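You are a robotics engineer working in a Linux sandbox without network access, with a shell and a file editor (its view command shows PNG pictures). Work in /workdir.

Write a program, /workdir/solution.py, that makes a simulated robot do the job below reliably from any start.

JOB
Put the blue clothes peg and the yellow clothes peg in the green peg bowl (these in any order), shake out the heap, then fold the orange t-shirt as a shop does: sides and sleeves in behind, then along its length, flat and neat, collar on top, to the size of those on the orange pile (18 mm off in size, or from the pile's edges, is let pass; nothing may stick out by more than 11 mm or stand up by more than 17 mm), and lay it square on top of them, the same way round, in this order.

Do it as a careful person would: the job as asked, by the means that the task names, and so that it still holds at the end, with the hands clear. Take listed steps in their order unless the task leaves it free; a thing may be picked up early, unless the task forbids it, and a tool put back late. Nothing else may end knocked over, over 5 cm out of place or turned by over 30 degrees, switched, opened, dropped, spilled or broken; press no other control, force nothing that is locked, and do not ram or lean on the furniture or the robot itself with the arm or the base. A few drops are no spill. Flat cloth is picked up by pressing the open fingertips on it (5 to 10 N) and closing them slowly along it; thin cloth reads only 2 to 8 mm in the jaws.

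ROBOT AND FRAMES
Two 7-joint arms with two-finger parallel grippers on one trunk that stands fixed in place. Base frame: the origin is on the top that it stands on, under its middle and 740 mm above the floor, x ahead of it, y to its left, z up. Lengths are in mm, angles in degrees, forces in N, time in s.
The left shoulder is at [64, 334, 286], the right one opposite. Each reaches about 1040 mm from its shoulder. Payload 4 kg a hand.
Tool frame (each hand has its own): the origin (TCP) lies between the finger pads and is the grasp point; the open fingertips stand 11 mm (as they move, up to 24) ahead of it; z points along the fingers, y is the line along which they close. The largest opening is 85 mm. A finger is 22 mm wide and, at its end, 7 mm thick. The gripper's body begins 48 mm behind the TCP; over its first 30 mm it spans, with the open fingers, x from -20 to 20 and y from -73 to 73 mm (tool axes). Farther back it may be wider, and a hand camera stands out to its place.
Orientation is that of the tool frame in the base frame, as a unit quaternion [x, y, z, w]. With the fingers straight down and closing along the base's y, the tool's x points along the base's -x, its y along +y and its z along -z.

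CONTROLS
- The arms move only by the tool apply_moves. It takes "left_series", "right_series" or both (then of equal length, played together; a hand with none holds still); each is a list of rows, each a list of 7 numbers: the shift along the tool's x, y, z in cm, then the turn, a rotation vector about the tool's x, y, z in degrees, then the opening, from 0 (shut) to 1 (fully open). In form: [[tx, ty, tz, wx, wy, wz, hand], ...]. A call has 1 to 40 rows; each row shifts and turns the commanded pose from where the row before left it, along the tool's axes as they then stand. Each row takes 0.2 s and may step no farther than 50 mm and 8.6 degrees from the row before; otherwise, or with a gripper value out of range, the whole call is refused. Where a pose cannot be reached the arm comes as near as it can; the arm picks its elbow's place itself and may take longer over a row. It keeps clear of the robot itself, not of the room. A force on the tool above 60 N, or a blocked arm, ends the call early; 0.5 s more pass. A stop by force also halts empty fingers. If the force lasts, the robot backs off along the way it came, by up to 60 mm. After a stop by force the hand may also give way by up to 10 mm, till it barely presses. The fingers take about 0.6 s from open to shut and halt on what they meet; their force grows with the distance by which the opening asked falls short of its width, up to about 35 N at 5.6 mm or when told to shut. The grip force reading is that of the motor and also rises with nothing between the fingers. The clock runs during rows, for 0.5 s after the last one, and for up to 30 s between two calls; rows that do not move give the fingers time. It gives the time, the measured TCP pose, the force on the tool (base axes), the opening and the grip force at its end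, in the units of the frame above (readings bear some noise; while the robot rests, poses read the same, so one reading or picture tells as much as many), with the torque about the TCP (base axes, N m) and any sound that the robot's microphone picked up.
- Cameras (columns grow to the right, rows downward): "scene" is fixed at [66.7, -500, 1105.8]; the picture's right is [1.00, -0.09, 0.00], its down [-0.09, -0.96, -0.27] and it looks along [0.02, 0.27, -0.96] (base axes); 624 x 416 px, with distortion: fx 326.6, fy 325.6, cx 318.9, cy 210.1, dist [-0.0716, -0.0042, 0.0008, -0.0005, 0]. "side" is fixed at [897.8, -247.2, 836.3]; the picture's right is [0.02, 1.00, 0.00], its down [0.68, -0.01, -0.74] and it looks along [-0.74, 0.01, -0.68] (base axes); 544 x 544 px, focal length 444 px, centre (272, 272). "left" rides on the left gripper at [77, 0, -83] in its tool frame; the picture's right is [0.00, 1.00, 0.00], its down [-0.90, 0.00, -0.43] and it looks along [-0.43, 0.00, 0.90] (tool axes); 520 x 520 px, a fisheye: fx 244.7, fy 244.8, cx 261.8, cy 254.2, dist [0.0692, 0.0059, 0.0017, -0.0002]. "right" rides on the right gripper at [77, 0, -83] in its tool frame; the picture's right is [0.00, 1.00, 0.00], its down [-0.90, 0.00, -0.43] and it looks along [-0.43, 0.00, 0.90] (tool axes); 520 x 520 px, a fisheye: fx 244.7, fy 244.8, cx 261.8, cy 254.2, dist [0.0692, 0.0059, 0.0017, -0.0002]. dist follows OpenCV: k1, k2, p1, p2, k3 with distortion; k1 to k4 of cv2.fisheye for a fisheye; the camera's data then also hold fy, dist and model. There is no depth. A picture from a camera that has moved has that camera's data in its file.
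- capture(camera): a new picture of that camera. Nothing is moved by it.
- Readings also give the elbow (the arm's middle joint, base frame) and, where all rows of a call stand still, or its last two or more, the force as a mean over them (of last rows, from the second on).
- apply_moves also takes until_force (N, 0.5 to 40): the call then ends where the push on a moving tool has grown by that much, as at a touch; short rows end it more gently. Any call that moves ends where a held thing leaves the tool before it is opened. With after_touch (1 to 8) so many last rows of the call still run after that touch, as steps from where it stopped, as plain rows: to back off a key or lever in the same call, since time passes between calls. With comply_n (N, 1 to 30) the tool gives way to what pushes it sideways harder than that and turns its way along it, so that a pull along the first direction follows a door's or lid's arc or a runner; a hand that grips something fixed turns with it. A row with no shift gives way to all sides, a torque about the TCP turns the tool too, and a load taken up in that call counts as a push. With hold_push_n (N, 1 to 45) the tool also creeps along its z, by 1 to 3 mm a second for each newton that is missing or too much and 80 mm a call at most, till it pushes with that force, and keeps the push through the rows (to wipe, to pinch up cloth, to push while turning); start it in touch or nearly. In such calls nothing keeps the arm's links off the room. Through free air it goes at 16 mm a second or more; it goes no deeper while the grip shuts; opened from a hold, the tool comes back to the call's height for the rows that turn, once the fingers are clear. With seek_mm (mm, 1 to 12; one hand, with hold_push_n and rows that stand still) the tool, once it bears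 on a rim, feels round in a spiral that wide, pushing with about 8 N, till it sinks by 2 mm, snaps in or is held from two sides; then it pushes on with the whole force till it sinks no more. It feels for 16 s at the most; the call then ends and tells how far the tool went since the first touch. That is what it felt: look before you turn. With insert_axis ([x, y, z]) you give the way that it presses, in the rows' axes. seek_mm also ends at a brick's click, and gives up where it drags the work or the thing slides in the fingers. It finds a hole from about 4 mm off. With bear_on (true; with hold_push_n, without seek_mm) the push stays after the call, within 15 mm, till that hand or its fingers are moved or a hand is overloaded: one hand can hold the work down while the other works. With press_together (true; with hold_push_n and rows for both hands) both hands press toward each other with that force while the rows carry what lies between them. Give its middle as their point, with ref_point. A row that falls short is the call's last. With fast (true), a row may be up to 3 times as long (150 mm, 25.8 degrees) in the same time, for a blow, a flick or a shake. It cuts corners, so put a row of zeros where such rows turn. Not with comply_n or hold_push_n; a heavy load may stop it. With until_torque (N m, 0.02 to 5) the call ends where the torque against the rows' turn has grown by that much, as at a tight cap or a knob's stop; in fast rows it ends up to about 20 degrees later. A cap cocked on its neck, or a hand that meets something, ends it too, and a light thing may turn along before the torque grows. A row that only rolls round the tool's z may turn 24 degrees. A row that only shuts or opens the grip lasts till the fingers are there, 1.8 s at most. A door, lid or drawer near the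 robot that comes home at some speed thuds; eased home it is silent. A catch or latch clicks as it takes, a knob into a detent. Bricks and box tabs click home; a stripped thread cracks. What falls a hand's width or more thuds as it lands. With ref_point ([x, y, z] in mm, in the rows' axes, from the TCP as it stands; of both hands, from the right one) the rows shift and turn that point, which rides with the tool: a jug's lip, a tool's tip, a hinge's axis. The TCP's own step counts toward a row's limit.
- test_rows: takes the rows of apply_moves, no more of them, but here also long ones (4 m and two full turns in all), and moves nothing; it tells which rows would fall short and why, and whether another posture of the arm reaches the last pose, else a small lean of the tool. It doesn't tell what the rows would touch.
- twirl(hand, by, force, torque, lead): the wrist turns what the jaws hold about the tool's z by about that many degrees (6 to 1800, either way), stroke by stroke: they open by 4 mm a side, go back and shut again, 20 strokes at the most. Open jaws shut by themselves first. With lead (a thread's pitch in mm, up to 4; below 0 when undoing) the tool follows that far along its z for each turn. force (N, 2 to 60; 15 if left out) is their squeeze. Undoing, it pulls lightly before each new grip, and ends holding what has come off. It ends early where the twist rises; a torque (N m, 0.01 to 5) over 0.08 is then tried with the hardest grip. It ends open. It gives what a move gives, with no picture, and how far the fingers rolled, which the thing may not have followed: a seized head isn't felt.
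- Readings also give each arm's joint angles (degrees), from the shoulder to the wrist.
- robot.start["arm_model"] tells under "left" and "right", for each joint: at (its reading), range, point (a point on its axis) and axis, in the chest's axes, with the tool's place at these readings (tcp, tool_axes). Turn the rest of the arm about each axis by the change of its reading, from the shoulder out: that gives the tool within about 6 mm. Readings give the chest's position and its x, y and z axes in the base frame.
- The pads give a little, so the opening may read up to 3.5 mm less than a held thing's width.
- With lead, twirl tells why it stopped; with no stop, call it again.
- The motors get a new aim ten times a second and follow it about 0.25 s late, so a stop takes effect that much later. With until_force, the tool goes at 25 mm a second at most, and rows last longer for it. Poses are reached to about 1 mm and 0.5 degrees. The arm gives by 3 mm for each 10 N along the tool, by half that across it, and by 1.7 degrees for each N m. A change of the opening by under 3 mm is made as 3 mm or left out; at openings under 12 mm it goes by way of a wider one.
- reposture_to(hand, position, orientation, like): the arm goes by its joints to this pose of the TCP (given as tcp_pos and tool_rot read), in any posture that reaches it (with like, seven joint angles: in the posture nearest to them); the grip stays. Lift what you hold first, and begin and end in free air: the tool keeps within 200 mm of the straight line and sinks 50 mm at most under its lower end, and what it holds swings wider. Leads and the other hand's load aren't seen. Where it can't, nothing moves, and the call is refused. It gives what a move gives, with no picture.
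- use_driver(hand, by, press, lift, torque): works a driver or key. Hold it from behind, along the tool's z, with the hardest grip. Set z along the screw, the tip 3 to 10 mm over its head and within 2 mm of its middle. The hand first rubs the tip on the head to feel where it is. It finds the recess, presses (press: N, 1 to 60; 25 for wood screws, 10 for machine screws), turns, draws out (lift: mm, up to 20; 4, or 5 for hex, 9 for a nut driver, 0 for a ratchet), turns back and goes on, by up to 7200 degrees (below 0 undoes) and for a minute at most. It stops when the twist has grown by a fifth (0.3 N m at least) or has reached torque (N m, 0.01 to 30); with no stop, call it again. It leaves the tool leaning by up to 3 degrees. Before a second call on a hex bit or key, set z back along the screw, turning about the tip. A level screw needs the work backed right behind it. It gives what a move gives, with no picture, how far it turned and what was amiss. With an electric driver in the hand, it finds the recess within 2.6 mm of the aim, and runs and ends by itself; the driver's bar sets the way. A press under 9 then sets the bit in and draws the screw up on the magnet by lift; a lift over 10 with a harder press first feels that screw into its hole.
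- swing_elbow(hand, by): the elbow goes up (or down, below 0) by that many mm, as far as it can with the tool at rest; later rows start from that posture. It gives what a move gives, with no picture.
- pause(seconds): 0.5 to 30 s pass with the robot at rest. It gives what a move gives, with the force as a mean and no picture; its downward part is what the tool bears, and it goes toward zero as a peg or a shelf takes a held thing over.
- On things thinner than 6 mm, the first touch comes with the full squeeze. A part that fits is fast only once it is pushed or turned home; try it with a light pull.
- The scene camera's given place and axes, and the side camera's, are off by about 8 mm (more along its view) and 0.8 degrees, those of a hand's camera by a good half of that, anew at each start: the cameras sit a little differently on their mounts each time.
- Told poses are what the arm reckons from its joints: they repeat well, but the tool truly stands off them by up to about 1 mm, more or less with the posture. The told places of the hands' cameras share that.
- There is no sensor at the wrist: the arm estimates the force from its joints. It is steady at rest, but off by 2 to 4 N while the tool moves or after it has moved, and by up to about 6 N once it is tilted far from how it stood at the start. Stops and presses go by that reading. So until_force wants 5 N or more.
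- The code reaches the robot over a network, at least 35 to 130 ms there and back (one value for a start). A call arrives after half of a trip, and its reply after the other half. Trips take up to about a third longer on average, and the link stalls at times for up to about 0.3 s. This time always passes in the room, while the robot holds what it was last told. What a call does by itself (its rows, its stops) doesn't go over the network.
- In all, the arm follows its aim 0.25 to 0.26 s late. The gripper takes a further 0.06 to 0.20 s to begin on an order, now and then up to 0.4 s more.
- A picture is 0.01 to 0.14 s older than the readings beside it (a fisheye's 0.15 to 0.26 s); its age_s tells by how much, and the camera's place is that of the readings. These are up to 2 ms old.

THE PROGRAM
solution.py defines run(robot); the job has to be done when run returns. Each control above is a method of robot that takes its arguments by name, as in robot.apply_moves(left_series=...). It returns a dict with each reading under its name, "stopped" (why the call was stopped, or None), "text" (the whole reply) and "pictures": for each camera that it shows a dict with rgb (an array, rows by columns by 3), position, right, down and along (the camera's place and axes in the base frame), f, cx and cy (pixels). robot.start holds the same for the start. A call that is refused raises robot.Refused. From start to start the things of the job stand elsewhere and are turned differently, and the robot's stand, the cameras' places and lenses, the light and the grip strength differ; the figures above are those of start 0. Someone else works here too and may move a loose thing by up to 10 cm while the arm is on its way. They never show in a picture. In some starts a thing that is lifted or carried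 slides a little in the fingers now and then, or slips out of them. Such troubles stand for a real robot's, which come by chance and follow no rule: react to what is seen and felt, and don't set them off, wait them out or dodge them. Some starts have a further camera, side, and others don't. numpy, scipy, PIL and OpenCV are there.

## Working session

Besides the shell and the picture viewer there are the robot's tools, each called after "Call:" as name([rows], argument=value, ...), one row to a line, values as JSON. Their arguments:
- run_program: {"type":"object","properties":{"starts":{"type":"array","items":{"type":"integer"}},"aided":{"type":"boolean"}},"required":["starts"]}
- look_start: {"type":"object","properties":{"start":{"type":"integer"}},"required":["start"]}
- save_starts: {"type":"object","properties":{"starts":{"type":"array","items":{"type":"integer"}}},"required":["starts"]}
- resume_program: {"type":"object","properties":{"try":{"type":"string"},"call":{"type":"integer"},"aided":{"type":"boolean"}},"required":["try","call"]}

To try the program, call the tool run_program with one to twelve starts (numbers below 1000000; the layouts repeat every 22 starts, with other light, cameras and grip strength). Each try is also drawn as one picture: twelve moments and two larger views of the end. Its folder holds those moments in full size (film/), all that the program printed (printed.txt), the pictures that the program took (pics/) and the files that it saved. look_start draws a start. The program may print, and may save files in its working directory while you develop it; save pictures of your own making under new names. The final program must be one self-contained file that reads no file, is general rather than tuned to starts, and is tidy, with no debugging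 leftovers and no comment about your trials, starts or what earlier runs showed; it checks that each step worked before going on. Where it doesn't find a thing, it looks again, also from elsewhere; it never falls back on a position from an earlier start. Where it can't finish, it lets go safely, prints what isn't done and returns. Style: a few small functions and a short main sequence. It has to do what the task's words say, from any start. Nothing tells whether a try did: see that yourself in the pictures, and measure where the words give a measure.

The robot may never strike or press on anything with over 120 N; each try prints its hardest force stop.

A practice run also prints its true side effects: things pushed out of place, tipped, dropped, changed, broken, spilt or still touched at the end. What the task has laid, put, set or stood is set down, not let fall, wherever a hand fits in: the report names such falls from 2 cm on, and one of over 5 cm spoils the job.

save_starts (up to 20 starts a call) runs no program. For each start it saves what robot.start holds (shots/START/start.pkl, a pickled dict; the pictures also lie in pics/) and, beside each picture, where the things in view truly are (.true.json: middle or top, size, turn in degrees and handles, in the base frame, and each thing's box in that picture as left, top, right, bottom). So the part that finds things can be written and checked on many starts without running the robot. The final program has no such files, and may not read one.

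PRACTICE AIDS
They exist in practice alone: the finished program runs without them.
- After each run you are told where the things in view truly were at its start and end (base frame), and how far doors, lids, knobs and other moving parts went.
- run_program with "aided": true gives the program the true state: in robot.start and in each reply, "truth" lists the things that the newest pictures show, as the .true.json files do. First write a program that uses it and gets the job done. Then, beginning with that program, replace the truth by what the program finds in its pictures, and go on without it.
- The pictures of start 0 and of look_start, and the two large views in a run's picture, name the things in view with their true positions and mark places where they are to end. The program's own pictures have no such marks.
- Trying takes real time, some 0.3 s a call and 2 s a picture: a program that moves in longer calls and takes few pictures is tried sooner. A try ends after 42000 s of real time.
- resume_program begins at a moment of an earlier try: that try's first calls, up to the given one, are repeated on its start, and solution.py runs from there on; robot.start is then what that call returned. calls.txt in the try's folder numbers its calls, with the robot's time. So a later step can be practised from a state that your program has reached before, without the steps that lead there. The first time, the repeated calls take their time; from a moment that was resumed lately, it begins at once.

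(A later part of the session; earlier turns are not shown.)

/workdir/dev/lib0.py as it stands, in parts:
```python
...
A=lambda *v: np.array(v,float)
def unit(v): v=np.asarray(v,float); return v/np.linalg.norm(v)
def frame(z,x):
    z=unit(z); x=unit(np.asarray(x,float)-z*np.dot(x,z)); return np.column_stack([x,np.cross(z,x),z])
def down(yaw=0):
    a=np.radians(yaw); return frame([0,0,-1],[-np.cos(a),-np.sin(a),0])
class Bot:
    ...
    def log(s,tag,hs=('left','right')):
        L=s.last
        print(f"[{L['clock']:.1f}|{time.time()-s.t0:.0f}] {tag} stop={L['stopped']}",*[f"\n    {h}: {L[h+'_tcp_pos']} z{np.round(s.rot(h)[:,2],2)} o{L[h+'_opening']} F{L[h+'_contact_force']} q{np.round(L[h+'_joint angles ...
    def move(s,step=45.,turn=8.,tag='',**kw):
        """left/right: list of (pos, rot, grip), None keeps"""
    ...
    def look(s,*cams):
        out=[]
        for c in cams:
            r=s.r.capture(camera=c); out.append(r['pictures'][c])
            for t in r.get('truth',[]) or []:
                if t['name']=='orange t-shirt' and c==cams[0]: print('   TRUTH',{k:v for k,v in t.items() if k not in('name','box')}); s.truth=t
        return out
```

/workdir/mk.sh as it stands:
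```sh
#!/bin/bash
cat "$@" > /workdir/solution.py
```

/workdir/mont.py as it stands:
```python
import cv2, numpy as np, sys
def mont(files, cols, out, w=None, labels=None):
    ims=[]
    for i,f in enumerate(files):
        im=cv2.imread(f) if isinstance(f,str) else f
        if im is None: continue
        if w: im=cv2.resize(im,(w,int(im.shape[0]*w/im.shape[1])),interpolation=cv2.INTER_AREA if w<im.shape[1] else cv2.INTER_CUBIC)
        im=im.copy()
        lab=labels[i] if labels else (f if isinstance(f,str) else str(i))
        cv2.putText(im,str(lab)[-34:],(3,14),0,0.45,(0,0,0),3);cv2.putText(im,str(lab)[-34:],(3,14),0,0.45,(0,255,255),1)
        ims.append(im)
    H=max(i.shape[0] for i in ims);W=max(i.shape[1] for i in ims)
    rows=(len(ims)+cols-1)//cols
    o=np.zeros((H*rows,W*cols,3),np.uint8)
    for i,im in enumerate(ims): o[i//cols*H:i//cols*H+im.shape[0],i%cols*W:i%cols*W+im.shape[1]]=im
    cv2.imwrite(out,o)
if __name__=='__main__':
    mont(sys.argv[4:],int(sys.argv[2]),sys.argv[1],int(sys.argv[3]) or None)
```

Call:
run_program(starts=[0,1,2,3], aided=true)

```text
start 0: the program ran to its end; ended at 11 s after 5 calls; force stops 0; side effects: none; picture: runs/004_start0/film.png
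truly, at the start (base frame, mm): blue clothes peg middle [331.0, 47.0, 20.0], turned 81.0 degrees; green peg bowl middle [211.0, 41.0, 32.0], turned 93.0 degrees; yellow clothes peg middle [391.0, 51.0, 20.0], turned 105.0 degrees; orange t-shirt middle [16.0, -687.0, 35.0], its own corners (two of the hem, then the upper outer ends) [[95.0, -693.0, 2.0], [18.0, -711.0, 2.0], [0.0, -587.0, 1.0], [75.0, -760.0, 3.0]], the middle of its top edge [-77.0, -634.0, 2.0], 18% lying open; folded orange t-shirt middle [308.0, -146.0, 43.0], turned 94.0 degrees; folded orange t-shirt middle [302.0, -153.0, 22.0], turned 92.0 degrees; shirt board middle [298.0, -80.0, 6.0], turned 93.0 degrees
truly, at the end (base frame, mm): blue clothes peg middle [331.0, 47.0, 20.0], turned 81.0 degrees; green peg bowl middle [211.0, 41.0, 32.0], turned 93.0 degrees; yellow clothes peg middle [391.0, 51.0, 20.0], turned 105.0 degrees; orange t-shirt middle [16.0, -687.0, 35.0], its own corners (two of the hem, then the upper outer ends) [[95.0, -693.0, 2.0], [18.0, -711.0, 2.0], [0.0, -587.0, 1.0], [75.0, -760.0, 3.0]], the middle of its top edge [-77.0, -634.0, 2.0], 18% lying open
[4.0|2] over n=17 err=[0.9, 0.3] stop=None 
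    left: [500.3, 0.8, 449.7] z[ 0.29 -0.96 -0.  ] o85.2 F[0.5, 1.0, 0.3] q[   0   20   -7  118 -106   73  140] 
    right: [300.0, -679.9, 310.3] z[-0.  0. -1.] o85.2 F[0.4, 0.1, -0.6] q[ -17   22   56   88  -18   80 -151]
[5.6|3] shut n=1 err=[0.1] stop=None 
    right: [300.1, -679.8, 310.3] z[-0.  0. -1.] o0.0 F[0.5, 0.0, -0.7] q[ -17   22   56   88  -18   80 -151]
[10.8|7] up n=26 err=[546.0] stop=None 
    right: [181.0, -640.3, 607.3] z[ 0.28 -0.37 -0.89] o0.0 F[-0.6, -0.1, 0.3] q[   9   22  142   65  -47  118 -175]
   TRUTH {'centre': [16.0, -687.0, 35.0], 'corners': [[123.0, -756.0, 3.0], [4.0, -573.0, 11.0], [-95.0, -629.0, 2.0], [-7.0, -776.0, 12.0]], 'top_z': 131.0, 'own_corners': [[95.0, -693.0, 2.0], [18.0, -711.0, 2.0], [0.0, -587.0, 1.0], [75.0, -760.0, 3.0]], 'lies_open': 0.18, 'neck': [-77.0, -634.0, 2.0]}

start 1: the program ran to its end; ended at 11 s after 5 calls; force stops 0; side effects: none; picture: runs/004_start1/film.png
truly, at the start (base frame, mm): blue clothes peg middle [301.0, 111.0, 20.0], turned 87.0 degrees; green peg bowl middle [183.0, 93.0, 32.0], turned 99.0 degrees; yellow clothes peg middle [361.0, 120.0, 20.0], turned 111.0 degrees; orange t-shirt middle [154.0, -597.0, 35.0], its own corners (two of the hem, then the upper outer ends) [[229.0, -625.0, 2.0], [150.0, -621.0, 2.0], [166.0, -497.0, 1.0], [191.0, -684.0, 3.0]], the middle of its top edge [79.0, -521.0, 2.0], 18% lying open; folded orange t-shirt middle [296.0, -84.0, 43.0], turned 100.0 degrees; folded orange t-shirt middle [291.0, -92.0, 22.0], turned 97.0 degrees; shirt board middle [280.0, -19.0, 6.0], turned 99.0 degrees
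truly, at the end (base frame, mm): blue clothes peg middle [301.0, 111.0, 20.0], turned 87.0 degrees; green peg bowl middle [183.0, 93.0, 32.0], turned 99.0 degrees; yellow clothes peg middle [361.0, 120.0, 20.0], turned 111.0 degrees; orange t-shirt middle [154.0, -597.0, 35.0], its own corners (two of the hem, then the upper outer ends) [[229.0, -625.0, 2.0], [150.0, -621.0, 2.0], [166.0, -497.0, 1.0], [191.0, -684.0, 3.0]], the middle of its top edge [79.0, -521.0, 2.0], 18% lying open
[4.1|2] over n=17 err=[1.0, 0.4] stop=None 
    left: [500.4, 0.8, 449.5] z[ 0.29 -0.96 -0.  ] o85.2 F[4.6, 2.4, 1.2] q[   0   20   -7  118 -106   73  141] 
    right: [299.8, -680.3, 309.9] z[-0.    0.01 -1.  ] o85.2 F[-1.1, 3.2, -1.1] q[ -24   19   45   88  -14   79 -155]
[5.4|3] shut n=1 err=[0.2] stop=None 
    right: [299.9, -680.1, 310.0] z[-0.  0. -1.] o0.0 F[-0.9, 3.1, -0.6] q[ -24   19   45   88  -14   79 -155]
[11.3|7] up n=26 err=[544.2] stop=None 
    right: [182.5, -639.7, 607.9] z[ 0.27 -0.38 -0.89] o0.0 F[-1.6, 0.5, -0.5] q[   9   22  142   65  -47  118 -175]
   TRUTH {'centre': [154.0, -597.0, 35.0], 'corners': [[258.0, -660.0, 4.0], [174.0, -485.0, 11.0], [64.0, -512.0, 2.0], [116.0, -682.0, 7.0]], 'top_z': 131.0, 'own_corners': [[229.0, -625.0, 2.0], [150.0, -621.0, 2.0], [166.0, -497.0, 1.0], [191.0, -684.0, 3.0]], 'lies_open': 0.18, 'neck': [79.0, -521.0, 2.0]}

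start 2: the program ran to its end; ended at 9 s after 5 calls; force stops 0; side effects: none; picture: runs/004_start2/film.png
truly, at the start (base frame, mm): blue clothes peg middle [363.0, 19.0, 20.0], turned 83.0 degrees; green peg bowl middle [260.0, 8.0, 32.0], turned -84.0 degrees; yellow clothes peg middle [423.0, 24.0, 20.0], turned 107.0 degrees; orange t-shirt middle [141.0, -650.0, 35.0], its own corners (two of the hem, then the upper outer ends) [[221.0, -653.0, 2.0], [145.0, -674.0, 2.0], [122.0, -551.0, 1.0], [203.0, -721.0, 3.0]], the middle of its top edge [47.0, -601.0, 2.0], 18% lying open; folded orange t-shirt middle [344.0, -175.0, 43.0], turned 96.0 degrees; folded orange t-shirt middle [340.0, -182.0, 22.0], turned 93.0 degrees; shirt board middle [333.0, -109.0, 6.0], turned 95.0 degrees
truly, at the end (base frame, mm): blue clothes peg middle [363.0, 19.0, 20.0], turned 83.0 degrees; green peg bowl middle [260.0, 8.0, 32.0], turned -84.0 degrees; yellow clothes peg middle [423.0, 24.0, 20.0], turned 107.0 degrees; orange t-shirt middle [141.0, -650.0, 35.0], its own corners (two of the hem, then the upper outer ends) [[221.0, -653.0, 2.0], [145.0, -674.0, 2.0], [122.0, -551.0, 1.0], [203.0, -721.0, 3.0]], the middle of its top edge [47.0, -601.0, 2.0], 18% lying open
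[4.0|2] over n=17 err=[0.9, 0.4] stop=None 
    left: [500.5, 0.1, 450.8] z[ 0.29 -0.96 -0.  ] o85.2 F[-3.5, -0.4, -2.0] q[   5   19    0  118 -106   75  139] 
    right: [300.0, -679.7, 309.8] z[-0. -0. -1.] o85.2 F[-0.4, 0.2, 0.5] q[ -23   19   46   88  -14   79 -155]
[5.3|3] shut n=1 err=[0.5] stop=None 
    right: [299.9, -679.8, 310.3] z[-0. -0. -1.] o0.0 F[-0.6, -0.3, 0.4] q[ -23   19   46   88  -14   79 -155]
[9.3|7] up n=26 err=[546.7] stop=None 
    right: [180.3, -641.0, 608.0] z[ 0.27 -0.38 -0.89] o0.0 F[-1.3, -1.4, 1.4] q[   9   22  142   64  -47  118 -175]
   TRUTH {'centre': [141.0, -650.0, 35.0], 'corners': [[260.0, -677.0, 4.0], [125.0, -537.0, 11.0], [29.0, -597.0, 2.0], [132.0, -742.0, 7.0]], 'top_z': 131.0, 'own_corners': [[221.0, -653.0, 2.0], [145.0, -674.0, 2.0], [122.0, -551.0, 1.0], [203.0, -721.0, 3.0]], 'lies_open': 0.18, 'neck': [47.0, -601.0, 2.0]}

start 3: the program ran to its end; ended at 10 s after 5 calls; force stops 0; side effects: none; picture: runs/004_start3/film.png
truly, at the start (base frame, mm): blue clothes peg middle [390.0, 4.0, 20.0], turned 75.0 degrees; green peg bowl middle [271.0, 10.0, 32.0], turned 87.0 degrees; yellow clothes peg middle [469.0, 14.0, 20.0], turned 67.0 degrees; orange t-shirt middle [88.0, -721.0, 35.0], its own corners (two of the hem, then the upper outer ends) [[162.0, -751.0, 2.0], [83.0, -745.0, 2.0], [103.0, -621.0, 1.0], [122.0, -809.0, 3.0]], the middle of its top edge [15.0, -643.0, 2.0], 18% lying open; folded orange t-shirt middle [346.0, -186.0, 43.0], turned 88.0 degrees; shirt board middle [344.0, -119.0, 6.0], turned 87.0 degrees; folded orange t-shirt middle [340.0, -192.0, 22.0], turned 86.0 degrees
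truly, at the end (base frame, mm): blue clothes peg middle [390.0, 4.0, 20.0], turned 75.0 degrees; green peg bowl middle [271.0, 10.0, 32.0], turned 87.0 degrees; yellow clothes peg middle [469.0, 14.0, 20.0], turned 67.0 degrees; orange t-shirt middle [88.0, -721.0, 35.0], its own corners (two of the hem, then the upper outer ends) [[162.0, -751.0, 2.0], [83.0, -745.0, 2.0], [103.0, -621.0, 1.0], [122.0, -809.0, 3.0]], the middle of its top edge [15.0, -643.0, 2.0], 18% lying open
[4.0|2] over n=17 err=[0.6, 0.7] stop=None 
    left: [500.4, 0.5, 450.0] z[ 0.29 -0.96 -0.  ] o85.1 F[-0.5, 6.7, -3.1] q[ -15   22  -26  117 -104   66  143] 
    right: [299.8, -680.6, 309.7] z[ 0.  0. -1.] o85.1 F[-0.3, 0.3, -0.8] q[ -21   20   49   88  -15   79 -154]
[5.4|3] shut n=1 err=[0.4] stop=None 
    right: [300.0, -680.4, 310.0] z[ 0.  0. -1.] o0.0 F[-0.1, 0.6, -0.3] q[ -21   20   49   88  -15   79 -154]
[9.4|7] up n=26 err=[545.6] stop=None 
    right: [181.4, -640.6, 607.8] z[ 0.27 -0.38 -0.88] o0.0 F[-0.6, -0.1, -2.2] q[   9   22  142   65  -47  117 -175]
   TRUTH {'centre': [88.0, -721.0, 35.0], 'corners': [[169.0, -820.0, 3.0], [111.0, -609.0, 11.0], [0.0, -633.0, 2.0], [38.0, -799.0, 12.0]], 'top_z': 131.0, 'own_corners': [[162.0, -751.0, 2.0], [83.0, -745.0, 2.0], [103.0, -621.0, 1.0], [122.0, -809.0, 3.0]], 'lies_open': 0.18, 'neck': [15.0, -643.0, 2.0]}
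```

Call:
run_program(starts=[0,1,2,3,4,5,6,7], aided=true)

```text
start 0: the program ran to its end; ended at 15 s after 6 calls; force stops 0; side effects: class tee is still touched; picture: runs/005_start0/film.png
truly, at the start (base frame, mm): blue clothes peg middle [331.0, 47.0, 20.0], turned 81.0 degrees; green peg bowl middle [211.0, 41.0, 32.0], turned 93.0 degrees; yellow clothes peg middle [391.0, 51.0, 20.0], turned 105.0 degrees; orange t-shirt middle [16.0, -687.0, 35.0], its own corners (two of the hem, then the upper outer ends) [[95.0, -693.0, 2.0], [18.0, -711.0, 2.0], [0.0, -587.0, 1.0], [75.0, -760.0, 3.0]], the middle of its top edge [-77.0, -634.0, 2.0], 18% lying open; folded orange t-shirt middle [308.0, -146.0, 43.0], turned 94.0 degrees; folded orange t-shirt middle [302.0, -153.0, 22.0], turned 92.0 degrees; shirt board middle [298.0, -80.0, 6.0], turned 93.0 degrees
truly, at the end (base frame, mm): blue clothes peg middle [331.0, 47.0, 20.0], turned 81.0 degrees; green peg bowl middle [211.0, 41.0, 32.0], turned 93.0 degrees; yellow clothes peg middle [391.0, 51.0, 20.0], turned 105.0 degrees; orange t-shirt middle [36.0, -683.0, 71.0], its own corners (two of the hem, then the upper outer ends) [[86.0, -576.0, 29.0], [27.0, -614.0, 50.0], [52.0, -628.0, 199.0], [75.0, -760.0, 3.0]], the middle of its top edge [-59.0, -623.0, 2.0], 19% lying open; light switch rocker middle [-286.0, -750.0, 453.0], turned to 7.0 degrees (shut -7.0, open 7.0)
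truly, parts that move: light switch rocker turns from -7 (shut) to 7 (open) degrees: 7 at the start, 7 to 7 on the way, 7 at the end
[4.2|2] over n=18 err=[0.6, 1.3] stop=None 
    left: [549.6, 50.5, 450.0] z[ 0.24 -0.93  0.28] o85.2 F[1.8, 0.7, -1.3] q[ -12   37  -15  111 -106   88  150] 
    right: [300.6, -679.9, 311.2] z[ 0.01 -0.   -1.  ] o85.2 F[-1.1, -0.4, -0.3] q[  -5   37   90   88  -38   91 -175]
[8.2|11] over n=17 err=[3.7] stop=None 
    right: [-0.3, -598.7, 28.0] z[-0.   -0.01 -1.  ] o42.8 F[0.0, 0.2, 9.0] q[ -52   85  104  140  -76   95 -166]
[13.7|78] shut n=1 err=[1.6] stop=None 
    right: [-0.9, -599.0, 29.5] z[-0.   -0.01 -1.  ] o4.8 F[-0.2, -3.6, 12.0] q[ -53   85  104  140  -76   95 -166]
[15.3|91] up n=30 err=[859.5] stop=None 
    right: [51.2, -650.0, 220.1] z[ 0.05 -0.15 -0.99] o4.5 F[-1.8, 1.0, 0.0] q[ -47   73  135  124  -56  117 -176]
   TRUTH {'centre': [36.0, -682.0, 71.0], 'corners': [[120.0, -761.0, 9.0], [81.0, -571.0, 18.0], [-77.0, -607.0, 5.0], [-38.0, -763.0, 3.0]], 'top_z': 214.0, 'own_corners': [[80.0, -576.0, 28.0], [25.0, -612.0, 51.0], [52.0, -628.0, 199.0], [75.0, -760.0, 3.0]], 'lies_open': 0.19, 'neck': [-59.0, -623.0, 2.0]}
05:02:12 05:03:45

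start 1: the program ran to its end; ended at 8 s after 6 calls; force stops 0; side effects: none; picture: runs/005_start1/film.png
truly, at the start (base frame, mm): blue clothes peg middle [301.0, 111.0, 20.0], turned 87.0 degrees; green peg bowl middle [183.0, 93.0, 32.0], turned 99.0 degrees; yellow clothes peg middle [361.0, 120.0, 20.0], turned 111.0 degrees; orange t-shirt middle [154.0, -597.0, 35.0], its own corners (two of the hem, then the upper outer ends) [[229.0, -625.0, 2.0], [150.0, -621.0, 2.0], [166.0, -497.0, 1.0], [191.0, -684.0, 3.0]], the middle of its top edge [79.0, -521.0, 2.0], 18% lying open; folded orange t-shirt middle [296.0, -84.0, 43.0], turned 100.0 degrees; folded orange t-shirt middle [291.0, -92.0, 22.0], turned 97.0 degrees; shirt board middle [280.0, -19.0, 6.0], turned 99.0 degrees
truly, at the end (base frame, mm): blue clothes peg middle [301.0, 111.0, 20.0], turned 87.0 degrees; green peg bowl middle [183.0, 93.0, 32.0], turned 99.0 degrees; yellow clothes peg middle [361.0, 120.0, 20.0], turned 111.0 degrees; orange t-shirt middle [154.0, -597.0, 35.0], its own corners (two of the hem, then the upper outer ends) [[229.0, -625.0, 2.0], [150.0, -621.0, 2.0], [166.0, -497.0, 1.0], [191.0, -684.0, 3.0]], the middle of its top edge [79.0, -521.0, 2.0], 18% lying open
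[4.2|2] over n=18 err=[1.0, 0.6] stop=None 
    left: [550.4, 50.8, 450.5] z[ 0.23 -0.93  0.28] o85.2 F[6.5, 2.8, 1.6] q[ -12   37  -16  110 -105   88  150] 
    right: [300.5, -680.1, 310.4] z[-0. -0. -1.] o85.2 F[-1.5, 4.2, -1.4] q[  -5   38   90   88  -38   92 -175]
[5.7|3] over n=17 err=[260.0] stop=None 
    right: [256.4, -676.3, 275.4] z[ 0. -0. -1.] o67.9 F[-0.3, 1.9, -1.0] q[ -16   67  124   98  -60  118 -175]
[7.3|5] shut n=1 err=[1.4] stop=None 
    right: [255.3, -677.2, 275.4] z[ 0. -0. -1.] o0.0 F[-0.1, 2.3, -1.8] q[ -17   67  124   98  -59  118 -175]
[8.1|5] up n=24 err=[693.2] stop=None 
    right: [254.1, -677.8, 278.8] z[ 0.01 -0.01 -1.  ] o0.0 F[0.6, 0.8, -1.6] q[ -17   67  124   98  -59  118 -175]
   TRUTH {'centre': [154.0, -597.0, 35.0], 'corners': [[258.0, -660.0, 4.0], [174.0, -485.0, 11.0], [64.0, -512.0, 2.0], [116.0, -682.0, 7.0]], 'top_z': 131.0, 'own_corners': [[229.0, -625.0, 2.0], [150.0, -621.0, 2.0], [166.0, -497.0, 1.0], [191.0, -684.0, 3.0]], 'lies_open': 0.18, 'neck': [79.0, -521.0, 2.0]}
05:02:10 05:02:17

start 2: the program ran to its end; ended at 15 s after 6 calls; force stops 0; side effects: class tee is still touched; picture: runs/005_start2/film.png
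truly, at the start (base frame, mm): blue clothes peg middle [363.0, 19.0, 20.0], turned 83.0 degrees; green peg bowl middle [260.0, 8.0, 32.0], turned -84.0 degrees; yellow clothes peg middle [423.0, 24.0, 20.0], turned 107.0 degrees; orange t-shirt middle [141.0, -650.0, 35.0], its own corners (two of the hem, then the upper outer ends) [[221.0, -653.0, 2.0], [145.0, -674.0, 2.0], [122.0, -551.0, 1.0], [203.0, -721.0, 3.0]], the middle of its top edge [47.0, -601.0, 2.0], 18% lying open; folded orange t-shirt middle [344.0, -175.0, 43.0], turned 96.0 degrees; folded orange t-shirt middle [340.0, -182.0, 22.0], turned 93.0 degrees; shirt board middle [333.0, -109.0, 6.0], turned 95.0 degrees
truly, at the end (base frame, mm): blue clothes peg middle [363.0, 19.0, 20.0], turned 83.0 degrees; green peg bowl middle [260.0, 8.0, 32.0], turned -84.0 degrees; yellow clothes peg middle [423.0, 24.0, 20.0], turned 107.0 degrees; orange t-shirt middle [135.0, -651.0, 44.0], its own corners (two of the hem, then the upper outer ends) [[221.0, -653.0, 2.0], [141.0, -672.0, 2.0], [68.0, -562.0, 1.0], [199.0, -722.0, 3.0]], the middle of its top edge [62.0, -615.0, 95.0], 17% lying open
[4.2|2] over n=18 err=[1.0, 0.4] stop=None 
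    left: [550.6, 50.3, 450.7] z[ 0.23 -0.93  0.28] o85.2 F[-3.8, -1.5, -2.3] q[  -8   36   -9  111 -107   92  149] 
    right: [300.1, -680.3, 309.7] z[-0. -0. -1.] o85.2 F[1.5, -0.9, 1.5] q[  -5   38   91   88  -38   91 -175]
[8.1|9] over n=17 err=[3.0] stop=None 
    right: [58.3, -606.3, 27.9] z[ 0.01 -0.01 -1.  ] o42.8 F[1.8, -1.2, 13.1] q[ -44   97  115  140  -75  112 -175]
[13.6|75] shut n=1 err=[1.4] stop=None 
    right: [57.8, -606.2, 29.2] z[ 0.01 -0.01 -1.  ] o4.0 F[1.1, -1.8, 16.7] q[ -44   97  115  140  -75  112 -175]
[14.8|84] up n=30 err=[892.3] stop=None 
    right: [76.1, -632.8, 135.7] z[ 0.04 -0.09 -1.  ] o3.1 F[-0.9, -0.1, 0.4] q[ -44   85  131  133  -62  118 -176]
   TRUTH {'centre': [134.0, -651.0, 44.0], 'corners': [[244.0, -720.0, 10.0], [165.0, -548.0, 2.0], [56.0, -556.0, 5.0], [86.0, -722.0, 1.0]], 'top_z': 129.0, 'own_corners': [[221.0, -653.0, 2.0], [141.0, -672.0, 2.0], [68.0, -562.0, 1.0], [199.0, -722.0, 3.0]], 'lies_open': 0.17, 'neck': [62.0, -615.0, 95.0]}
05:02:22 05:03:48

start 3: the program ran to its end; ended at 8 s after 6 calls; force stops 0; side effects: none; picture: runs/005_start3/film.png
truly, at the start (base frame, mm): blue clothes peg middle [390.0, 4.0, 20.0], turned 75.0 degrees; green peg bowl middle [271.0, 10.0, 32.0], turned 87.0 degrees; yellow clothes peg middle [469.0, 14.0, 20.0], turned 67.0 degrees; orange t-shirt middle [88.0, -721.0, 35.0], its own corners (two of the hem, then the upper outer ends) [[162.0, -751.0, 2.0], [83.0, -745.0, 2.0], [103.0, -621.0, 1.0], [122.0, -809.0, 3.0]], the middle of its top edge [15.0, -643.0, 2.0], 18% lying open; folded orange t-shirt middle [346.0, -186.0, 43.0], turned 88.0 degrees; shirt board middle [344.0, -119.0, 6.0], turned 87.0 degrees; folded orange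 t-shirt middle [340.0, -192.0, 22.0], turned 86.0 degrees
truly, at the end (base frame, mm): blue clothes peg middle [390.0, 4.0, 20.0], turned 75.0 degrees; green peg bowl middle [271.0, 10.0, 32.0], turned 87.0 degrees; yellow clothes peg middle [469.0, 14.0, 20.0], turned 67.0 degrees; orange t-shirt middle [88.0, -721.0, 35.0], its own corners (two of the hem, then the upper outer ends) [[162.0, -751.0, 2.0], [83.0, -745.0, 2.0], [103.0, -621.0, 1.0], [122.0, -809.0, 3.0]], the middle of its top edge [15.0, -643.0, 2.0], 18% lying open
[4.2|3] over n=18 err=[0.9, 1.5] stop=None 
    left: [550.7, 50.2, 449.5] z[ 0.24 -0.93  0.28] o85.1 F[-1.1, 6.7, -2.0] q[ -23   41  -33  110 -102   78  153] 
    right: [300.8, -681.0, 310.8] z[ 0.  0. -1.] o85.1 F[-0.4, 0.0, -1.4] q[  -6   38   90   88  -38   92 -175]
[5.8|4] over n=17 err=[268.1] stop=None 
    right: [240.9, -706.1, 274.3] z[ 0.   -0.01 -1.  ] o67.2 F[0.4, 1.2, -0.6] q[ -21   67  123   95  -62  117 -175]
[7.2|5] shut n=1 err=[1.0] stop=None 
    right: [240.8, -705.2, 274.8] z[ 0.   -0.01 -1.  ] o0.0 F[0.3, 0.4, -1.3] q[ -21   67  122   95  -62  117 -175]
[8.0|6] up n=24 err=[715.1] stop=None 
    right: [238.9, -705.9, 277.6] z[ 0.   -0.01 -1.  ] o0.0 F[0.8, 1.1, -1.7] q[ -22   67  123   94  -61  118 -176]
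   TRUTH {'centre': [88.0, -721.0, 35.0], 'corners': [[169.0, -820.0, 3.0], [111.0, -609.0, 11.0], [0.0, -633.0, 2.0], [38.0, -799.0, 12.0]], 'top_z': 131.0, 'own_corners': [[162.0, -751.0, 2.0], [83.0, -745.0, 2.0], [103.0, -621.0, 1.0], [122.0, -809.0, 3.0]], 'lies_open': 0.18, 'neck': [15.0, -643.0, 2.0]}
05:02:23 05:02:30

start 4: the program ran to its end; ended at 11 s after 6 calls; force stops 0; side effects: none; picture: runs/005_start4/film.png
truly, at the start (base frame, mm): blue clothes peg middle [375.0, 100.0, 20.0], turned 78.0 degrees; green peg bowl middle [255.0, 100.0, 32.0], turned 90.0 degrees; yellow clothes peg middle [438.0, 124.0, 20.0], turned -43.0 degrees; orange t-shirt middle [84.0, -629.0, 35.0], its own corners (two of the hem, then the upper outer ends) [[162.0, -648.0, 2.0], [83.0, -653.0, 2.0], [85.0, -528.0, 1.0], [130.0, -711.0, 3.0]], the middle of its top edge [1.0, -562.0, 2.0], 18% lying open; folded orange t-shirt middle [340.0, -92.0, 43.0], turned 91.0 degrees; folded orange t-shirt middle [335.0, -98.0, 22.0], turned 89.0 degrees; shirt board middle [335.0, -25.0, 6.0], turned 90.0 degrees
truly, at the end (base frame, mm): blue clothes peg middle [375.0, 100.0, 20.0], turned 78.0 degrees; green peg bowl middle [255.0, 100.0, 32.0], turned 90.0 degrees; yellow clothes peg middle [438.0, 124.0, 20.0], turned -43.0 degrees; orange t-shirt middle [84.0, -629.0, 35.0], its own corners (two of the hem, then the upper outer ends) [[162.0, -648.0, 2.0], [83.0, -653.0, 2.0], [85.0, -528.0, 1.0], [130.0, -711.0, 3.0]], the middle of its top edge [1.0, -562.0, 2.0], 18% lying open; light switch rocker middle [-236.0, -700.0, 453.0], turned to 7.0 degrees (shut -7.0, open 7.0)
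truly, parts that move: light switch rocker turns from -7 (shut) to 7 (open) degrees: 7 at the start, 7 to 7 on the way, 7 at the end
[4.2|2] over n=18 err=[0.9, 1.0] stop=None 
    left: [550.6, 50.4, 450.5] z[ 0.24 -0.93  0.28] o85.1 F[4.9, -0.8, -2.7] q[ -10   37  -13  111 -106   90  150] 
    right: [299.8, -679.3, 310.7] z[-0. -0. -1.] o85.1 F[-2.0, 0.8, -0.2] q[  -5   40   94   88  -40   94 -173]
[7.8|6] over n=17 err=[84.5] stop=None 
    right: [84.8, -539.8, 109.5] z[-0.  0. -1.] o42.9 F[-2.4, 1.0, 0.3] q[ -37   83  133  145  -49  106 -168]
[9.1|8] shut n=1 err=[0.9] stop=None 
    right: [84.9, -539.9, 110.4] z[ 0.  0. -1.] o0.0 F[-2.4, 1.0, 0.4] q[ -37   82  133  145  -49  106 -168]
[10.3|9] up n=28 err=[804.5] stop=None 
    right: [99.5, -589.7, 226.3] z[ 0.04 -0.11 -0.99] o0.0 F[-1.6, 0.9, 0.4] q[ -37   73  144  129  -44  118 -176]
   TRUTH {'centre': [84.0, -629.0, 35.0], 'corners': [[179.0, -715.0, 3.0], [91.0, -515.0, 11.0], [-15.0, -554.0, 2.0], [56.0, -717.0, 7.0]], 'top_z': 131.0, 'own_corners': [[162.0, -648.0, 2.0], [83.0, -653.0, 2.0], [85.0, -528.0, 1.0], [130.0, -711.0, 3.0]], 'lies_open': 0.18, 'neck': [1.0, -562.0, 2.0]}
05:02:13 05:02:23

start 5: the program ran to its end; ended at 9 s after 6 calls; force stops 0; side effects: none; picture: runs/005_start5/film.png
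truly, at the start (base frame, mm): blue clothes peg middle [330.0, -58.0, 20.0], turned 93.0 degrees; green peg bowl middle [218.0, -47.0, 32.0], turned 88.0 degrees; yellow clothes peg middle [398.0, -53.0, 20.0], turned 100.0 degrees; orange t-shirt middle [47.0, -755.0, 35.0], its own corners (two of the hem, then the upper outer ends) [[121.0, -786.0, 2.0], [42.0, -778.0, 2.0], [64.0, -655.0, 1.0], [81.0, -843.0, 3.0]], the middle of its top edge [-24.0, -676.0, 2.0], 18% lying open; folded orange t-shirt middle [297.0, -242.0, 43.0], turned 89.0 degrees; shirt board middle [294.0, -175.0, 6.0], turned 88.0 degrees; folded orange t-shirt middle [291.0, -248.0, 22.0], turned 87.0 degrees
truly, at the end (base frame, mm): blue clothes peg middle [330.0, -58.0, 20.0], turned 93.0 degrees; green peg bowl middle [218.0, -47.0, 32.0], turned 88.0 degrees; yellow clothes peg middle [398.0, -53.0, 20.0], turned 100.0 degrees; orange t-shirt middle [47.0, -755.0, 35.0], its own corners (two of the hem, then the upper outer ends) [[121.0, -786.0, 2.0], [42.0, -778.0, 2.0], [64.0, -655.0, 1.0], [81.0, -843.0, 3.0]], the middle of its top edge [-24.0, -676.0, 2.0], 18% lying open
[4.3|3] over n=18 err=[0.5, 0.9] stop=None 
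    left: [550.1, 50.5, 450.1] z[ 0.24 -0.93  0.28] o85.2 F[0.2, -1.3, -2.5] q[ -26   42  -36  110 -101   76  154] 
    right: [300.4, -679.5, 310.7] z[ 0. -0. -1.] o85.2 F[2.4, 1.7, -0.1] q[  -5   38   91   88  -38   92 -175]
[6.1|4] over n=17 err=[290.6] stop=None 
    right: [203.3, -743.8, 271.3] z[ 0.  0. -1.] o64.0 F[-0.5, 1.4, 0.0] q[ -30   68  120   91  -64  118 -175]
[7.5|5] shut n=1 err=[0.2] stop=None 
    right: [203.3, -743.7, 271.1] z[ 0.  0. -1.] o0.0 F[-0.4, 1.4, -0.1] q[ -30   68  120   91  -64  117 -175]
[8.3|6] up n=24 err=[756.9] stop=None 
    right: [201.8, -743.2, 274.1] z[ 0.01 -0.01 -1.  ] o0.0 F[0.1, 0.8, 0.0] q[ -30   67  121   91  -64  117 -175]
   TRUTH {'centre': [47.0, -755.0, 35.0], 'corners': [[128.0, -854.0, 3.0], [72.0, -643.0, 11.0], [-39.0, -666.0, 2.0], [6.0, -838.0, 7.0]], 'top_z': 131.0, 'own_corners': [[121.0, -786.0, 2.0], [42.0, -778.0, 2.0], [64.0, -655.0, 1.0], [81.0, -843.0, 3.0]], 'lies_open': 0.18, 'neck': [-24.0, -676.0, 2.0]}
05:02:12 05:02:19

start 6: the program ran to its end; ended at 16 s after 6 calls; force stops 0; side effects: class tee is still touched; picture: runs/005_start6/film.png
truly, at the start (base frame, mm): blue clothes peg middle [406.0, 39.0, 20.0], turned 75.0 degrees; green peg bowl middle [286.0, 45.0, 32.0], turned 87.0 degrees; yellow clothes peg middle [481.0, 56.0, 20.0], turned 99.0 degrees; orange t-shirt middle [78.0, -630.0, 35.0], its own corners (two of the hem, then the upper outer ends) [[156.0, -613.0, 2.0], [87.0, -653.0, 2.0], [33.0, -540.0, 1.0], [156.0, -683.0, 3.0]], the middle of its top edge [-26.0, -607.0, 2.0], 18% lying open; folded orange t-shirt middle [363.0, -151.0, 43.0], turned 89.0 degrees; folded orange t-shirt middle [357.0, -157.0, 22.0], turned 86.0 degrees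; shirt board middle [360.0, -84.0, 6.0], turned 87.0 degrees
truly, at the end (base frame, mm): blue clothes peg middle [406.0, 39.0, 20.0], turned 75.0 degrees; green peg bowl middle [286.0, 45.0, 32.0], turned 87.0 degrees; yellow clothes peg middle [481.0, 56.0, 20.0], turned 99.0 degrees; orange t-shirt middle [78.0, -645.0, 60.0], its own corners (two of the hem, then the upper outer ends) [[156.0, -613.0, 2.0], [86.0, -652.0, 2.0], [-6.0, -653.0, 3.0], [155.0, -684.0, 3.0]], the middle of its top edge [5.0, -633.0, 150.0], 15% lying open; light switch rocker middle [-236.0, -750.0, 453.0], turned to 7.0 degrees (shut -7.0, open 7.0)
truly, parts that move: light switch rocker turns from -7 (shut) to 7 (open) degrees: 7 at the start, 7 to 7 on the way, 7 at the end
[4.2|2] over n=18 err=[0.9, 0.9] stop=None 
    left: [550.8, 50.3, 450.0] z[ 0.23 -0.93  0.28] o85.3 F[-5.8, -2.5, 1.5] q[-28  43 -39 110 -99  74 153] 
    right: [300.6, -679.4, 309.9] z[ 0.   -0.01 -1.  ] o85.3 F[-0.4, -0.7, -0.6] q[  -5   38   91   89  -38   91 -175]
[8.3|9] over n=17 err=[2.9] stop=None 
    right: [-16.4, -608.8, 26.8] z[ 0.  0. -1.] o43.9 F[1.3, -1.2, 7.7] q[ -55   84  102  137  -77   94 -166]
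[13.9|78] shut n=1 err=[2.3] stop=None 
    right: [-17.1, -609.6, 28.8] z[-0. -0. -1.] o3.6 F[-0.7, -3.7, 9.8] q[ -55   84  102  137  -77   93 -167]
[15.6|92] up n=30 err=[866.1] stop=None 
    right: [41.9, -657.8, 224.1] z[ 0.06 -0.15 -0.99] o2.9 F[-0.4, -1.2, -1.1] q[ -49   72  134  122  -58  117 -176]
   TRUTH {'centre': [78.0, -645.0, 60.0], 'corners': [[200.0, -667.0, 5.0], [73.0, -527.0, 6.0], [-13.0, -654.0, 104.0], [87.0, -721.0, 6.0]], 'top_z': 209.0, 'own_corners': [[156.0, -613.0, 2.0], [86.0, -652.0, 2.0], [-6.0, -653.0, 3.0], [155.0, -684.0, 3.0]], 'lies_open': 0.15, 'neck': [5.0, -633.0, 149.0]}
05:02:12 05:03:47

start 7: the program ran to its end; ended at 9 s after 6 calls; force stops 0; side effects: none; picture: runs/005_start7/film.png
truly, at the start (base frame, mm): blue clothes peg middle [318.0, 110.0, 20.0], turned 79.0 degrees; green peg bowl middle [223.0, 112.0, 32.0], turned -86.0 degrees; yellow clothes peg middle [390.0, 124.0, 20.0], turned 124.0 degrees; orange t-shirt middle [20.0, -582.0, 35.0], its own corners (two of the hem, then the upper outer ends) [[98.0, -599.0, 2.0], [19.0, -606.0, 2.0], [19.0, -481.0, 1.0], [68.0, -663.0, 3.0]], the middle of its top edge [-64.0, -517.0, 2.0], 18% lying open; folded orange t-shirt middle [286.0, -82.0, 43.0], turned 92.0 degrees; folded orange t-shirt middle [280.0, -89.0, 22.0], turned 89.0 degrees; shirt board middle [280.0, -15.0, 6.0], turned 91.0 degrees
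truly, at the end (base frame, mm): blue clothes peg middle [318.0, 110.0, 20.0], turned 79.0 degrees; green peg bowl middle [223.0, 112.0, 32.0], turned -86.0 degrees; yellow clothes peg middle [390.0, 124.0, 20.0], turned 124.0 degrees; orange t-shirt middle [20.0, -582.0, 35.0], its own corners (two of the hem, then the upper outer ends) [[98.0, -599.0, 2.0], [19.0, -606.0, 2.0], [19.0, -481.0, 1.0], [68.0, -663.0, 3.0]], the middle of its top edge [-64.0, -517.0, 2.0], 18% lying open
[4.2|3] over n=18 err=[0.8, 0.4] stop=None 
    left: [550.3, 50.7, 449.7] z[ 0.23 -0.93  0.28] o85.2 F[-1.5, 0.7, -2.3] q[ -12   37  -16  111 -106   89  151] 
    right: [299.7, -680.0, 310.3] z[-0.  0. -1.] o85.2 F[0.8, 1.1, 0.9] q[  -6   41   95   88  -41   94 -172]
[6.9|4] over n=17 err=[206.5] stop=None 
    right: [111.0, -607.5, 229.7] z[ 0.   -0.01 -1.  ] o46.4 F[1.4, 0.1, 1.5] q[ -34   74  138  122  -47  117 -175]
[8.1|5] shut n=1 err=[0.3] stop=None 
    right: [111.2, -607.4, 229.5] z[ 0.   -0.01 -1.  ] o0.0 F[1.5, 0.2, 1.4] q[ -33   74  138  122  -47  117 -175]
[8.8|6] up n=25 err=[795.7] stop=None 
    right: [111.2, -607.5, 233.7] z[ 0.   -0.01 -1.  ] o0.0 F[0.6, -0.5, 0.0] q[ -33   73  138  121  -47  118 -176]
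   TRUTH {'centre': [20.0, -582.0, 35.0], 'corners': [[132.0, -630.0, 4.0], [25.0, -468.0, 11.0], [-81.0, -509.0, 2.0], [-6.0, -671.0, 7.0]], 'top_z': 131.0, 'own_corners': [[98.0, -599.0, 2.0], [19.0, -606.0, 2.0], [19.0, -481.0, 1.0], [68.0, -663.0, 3.0]], 'lies_open': 0.18, 'neck': [-64.0, -517.0, 2.0]}
05:02:13 05:02:20
```

```bash
cd /workdir; python3 mont.py pics/t.png 4 0 runs/005_start*/pics/00[1-9]_left.png
```

```text
(no output)
```

View /workdir/pics/t.png

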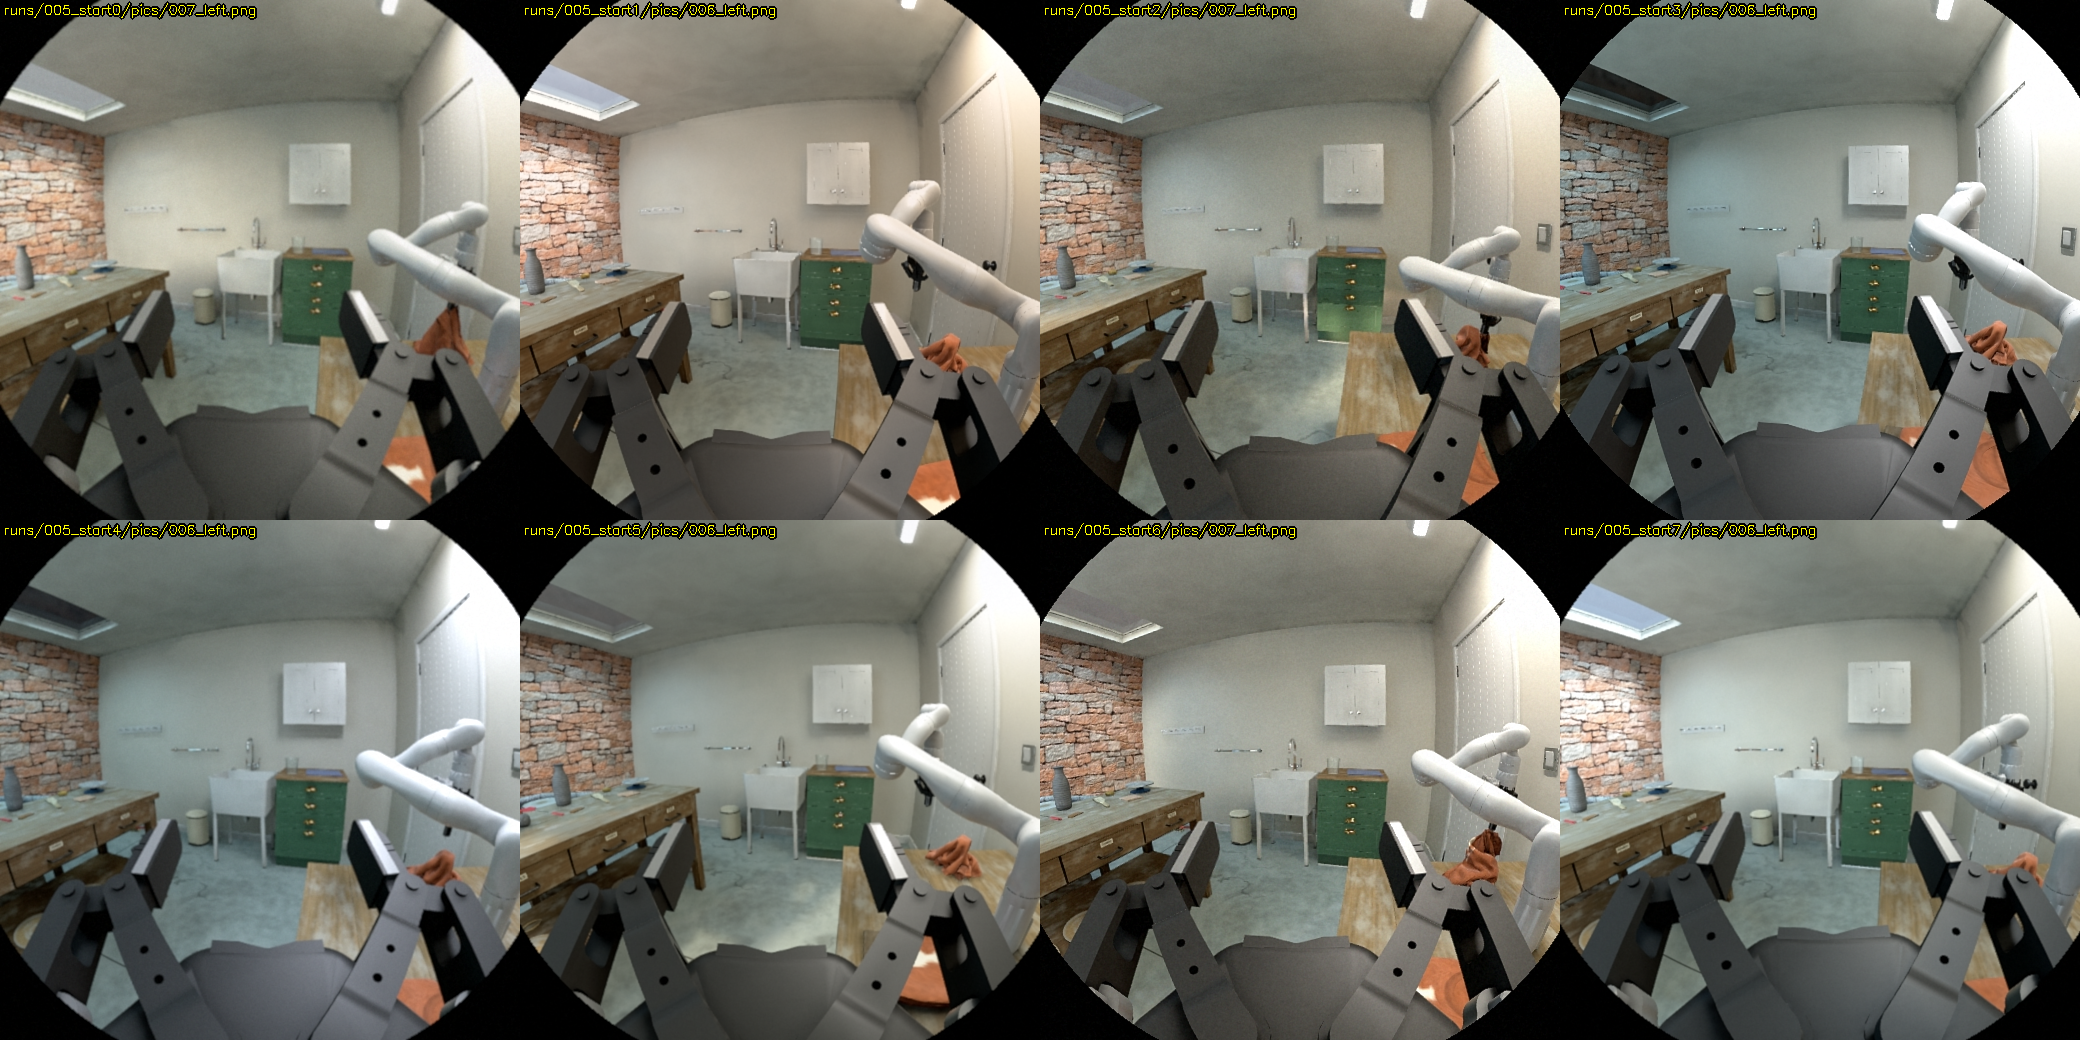

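```bash
cd /workdir; sed -i 's/return frame(\[0,0,-1\],\[-np.cos(a),-np.sin(a),0\])/return frame([0,0,-1],[np.cos(a),np.sin(a),0])/' dev/lib0.py
sed -i '3i import builtins\ndef print(*a,**k):\n    with open("log.txt","a") as f: builtins.print(*a,file=f)' dev/lib0.py
cat > dev/e2.py <<'E'
def run(robot):
    b=Bot(robot)
    t=[t for t in robot.start['truth'] if t['name']=='orange t-shirt'][0]
    c=A(*t['centre'])
    k={16:0,154:1,141:2,88:3,84:0,47:1,78:2,20:3}[int(c[0])]
    g=A(*(t['own_corners'][2],t['own_corners'][3],t['neck'],t['own_corners'][0])[k])
    d=c-g; d[2]=0; d=unit(d); g=g+d*12; g[2]=25
    b.move(right=(A(400,-600,310),down(170+180+90)),left=(A(550,50,450),frame([0.25,-1,0.3],[0,0,1])),tag='over')
    b.move(right=[(A(400,-600,310),down(200)),(A(300,-680,310),down(-90)),(A(g[0],g[1],220),down(-90),.5),(g,)],tag='over')
    r=b.move(right=(None,None,0.),tag='shut'); print(r['text'])
    b.move(right=[(A(150,-750,600),frame([0.2,-.5,-1],[0,-1,0])),(A(550,-600,700),frame([1,-.5,-.7],[0,0,1])),(A(680,-400,750),frame([1,0,-.5],[0,0,1]))],tag='up')
    b.look('left','scene','side')
    b.last=robot.pause(seconds=2); b.log('pause')
    b.look('left','scene','side')
E
./mk.sh dev/lib0.py dev/e2.py
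```

```text
(no output)
```

Call:
run_program(starts=[0,2,3], aided=true)

```text
start 0: the program ran to its end; ended at 25 s after 11 calls; force stops 0; side effects: class tee is still touched; picture: runs/006_start0/film.png
truly, at the start (base frame, mm): blue clothes peg middle [331.0, 47.0, 20.0], turned 81.0 degrees; green peg bowl middle [211.0, 41.0, 32.0], turned 93.0 degrees; yellow clothes peg middle [391.0, 51.0, 20.0], turned 105.0 degrees; orange t-shirt middle [16.0, -687.0, 35.0], its own corners (two of the hem, then the upper outer ends) [[95.0, -693.0, 2.0], [18.0, -711.0, 2.0], [0.0, -587.0, 1.0], [75.0, -760.0, 3.0]], the middle of its top edge [-77.0, -634.0, 2.0], 18% lying open; folded orange t-shirt middle [308.0, -146.0, 43.0], turned 94.0 degrees; folded orange t-shirt middle [302.0, -153.0, 22.0], turned 92.0 degrees; shirt board middle [298.0, -80.0, 6.0], turned 93.0 degrees
truly, at the end (base frame, mm): blue clothes peg middle [331.0, 47.0, 20.0], turned 81.0 degrees; green peg bowl middle [211.0, 41.0, 32.0], turned 93.0 degrees; yellow clothes peg middle [391.0, 51.0, 20.0], turned 105.0 degrees; orange t-shirt middle [734.0, -414.0, 610.0], its own corners (two of the hem, then the upper outer ends) [[710.0, -314.0, 604.0], [721.0, -382.0, 646.0], [706.0, -399.0, 711.0], [817.0, -387.0, 377.0]], the middle of its top edge [737.0, -365.0, 516.0], 10% lying open

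start 2: the program ran to its end; ended at 27 s after 11 calls; force stops 0; side effects: class tee is still touched; picture: runs/006_start2/film.png
truly, at the start (base frame, mm): blue clothes peg middle [363.0, 19.0, 20.0], turned 83.0 degrees; green peg bowl middle [260.0, 8.0, 32.0], turned -84.0 degrees; yellow clothes peg middle [423.0, 24.0, 20.0], turned 107.0 degrees; orange t-shirt middle [141.0, -650.0, 35.0], its own corners (two of the hem, then the upper outer ends) [[221.0, -653.0, 2.0], [145.0, -674.0, 2.0], [122.0, -551.0, 1.0], [203.0, -721.0, 3.0]], the middle of its top edge [47.0, -601.0, 2.0], 18% lying open; folded orange t-shirt middle [344.0, -175.0, 43.0], turned 96.0 degrees; folded orange t-shirt middle [340.0, -182.0, 22.0], turned 93.0 degrees; shirt board middle [333.0, -109.0, 6.0], turned 95.0 degrees
truly, at the end (base frame, mm): blue clothes peg middle [363.0, 19.0, 20.0], turned 83.0 degrees; green peg bowl middle [260.0, 8.0, 32.0], turned -84.0 degrees; yellow clothes peg middle [423.0, 24.0, 20.0], turned 107.0 degrees; orange t-shirt middle [735.0, -404.0, 554.0], its own corners (two of the hem, then the upper outer ends) [[811.0, -399.0, 320.0], [759.0, -421.0, 349.0], [694.0, -407.0, 553.0], [691.0, -441.0, 473.0]], the middle of its top edge [708.0, -413.0, 711.0], 9% lying open

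start 3: the program ran to its end; ended at 23 s after 11 calls; force stops 0; side effects: class tee is still touched; picture: runs/006_start3/film.png
truly, at the start (base frame, mm): blue clothes peg middle [390.0, 4.0, 20.0], turned 75.0 degrees; green peg bowl middle [271.0, 10.0, 32.0], turned 87.0 degrees; yellow clothes peg middle [469.0, 14.0, 20.0], turned 67.0 degrees; orange t-shirt middle [88.0, -721.0, 35.0], its own corners (two of the hem, then the upper outer ends) [[162.0, -751.0, 2.0], [83.0, -745.0, 2.0], [103.0, -621.0, 1.0], [122.0, -809.0, 3.0]], the middle of its top edge [15.0, -643.0, 2.0], 18% lying open; folded orange t-shirt middle [346.0, -186.0, 43.0], turned 88.0 degrees; shirt board middle [344.0, -119.0, 6.0], turned 87.0 degrees; folded orange t-shirt middle [340.0, -192.0, 22.0], turned 86.0 degrees
truly, at the end (base frame, mm): blue clothes peg middle [390.0, 4.0, 20.0], turned 75.0 degrees; green peg bowl middle [271.0, 10.0, 32.0], turned 87.0 degrees; yellow clothes peg middle [469.0, 14.0, 20.0], turned 67.0 degrees; orange t-shirt middle [718.0, -409.0, 602.0], its own corners (two of the hem, then the upper outer ends) [[719.0, -348.0, 701.0], [693.0, -368.0, 457.0], [730.0, -388.0, 380.0], [757.0, -365.0, 587.0]], the middle of its top edge [736.0, -464.0, 513.0], 10% lying open
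```

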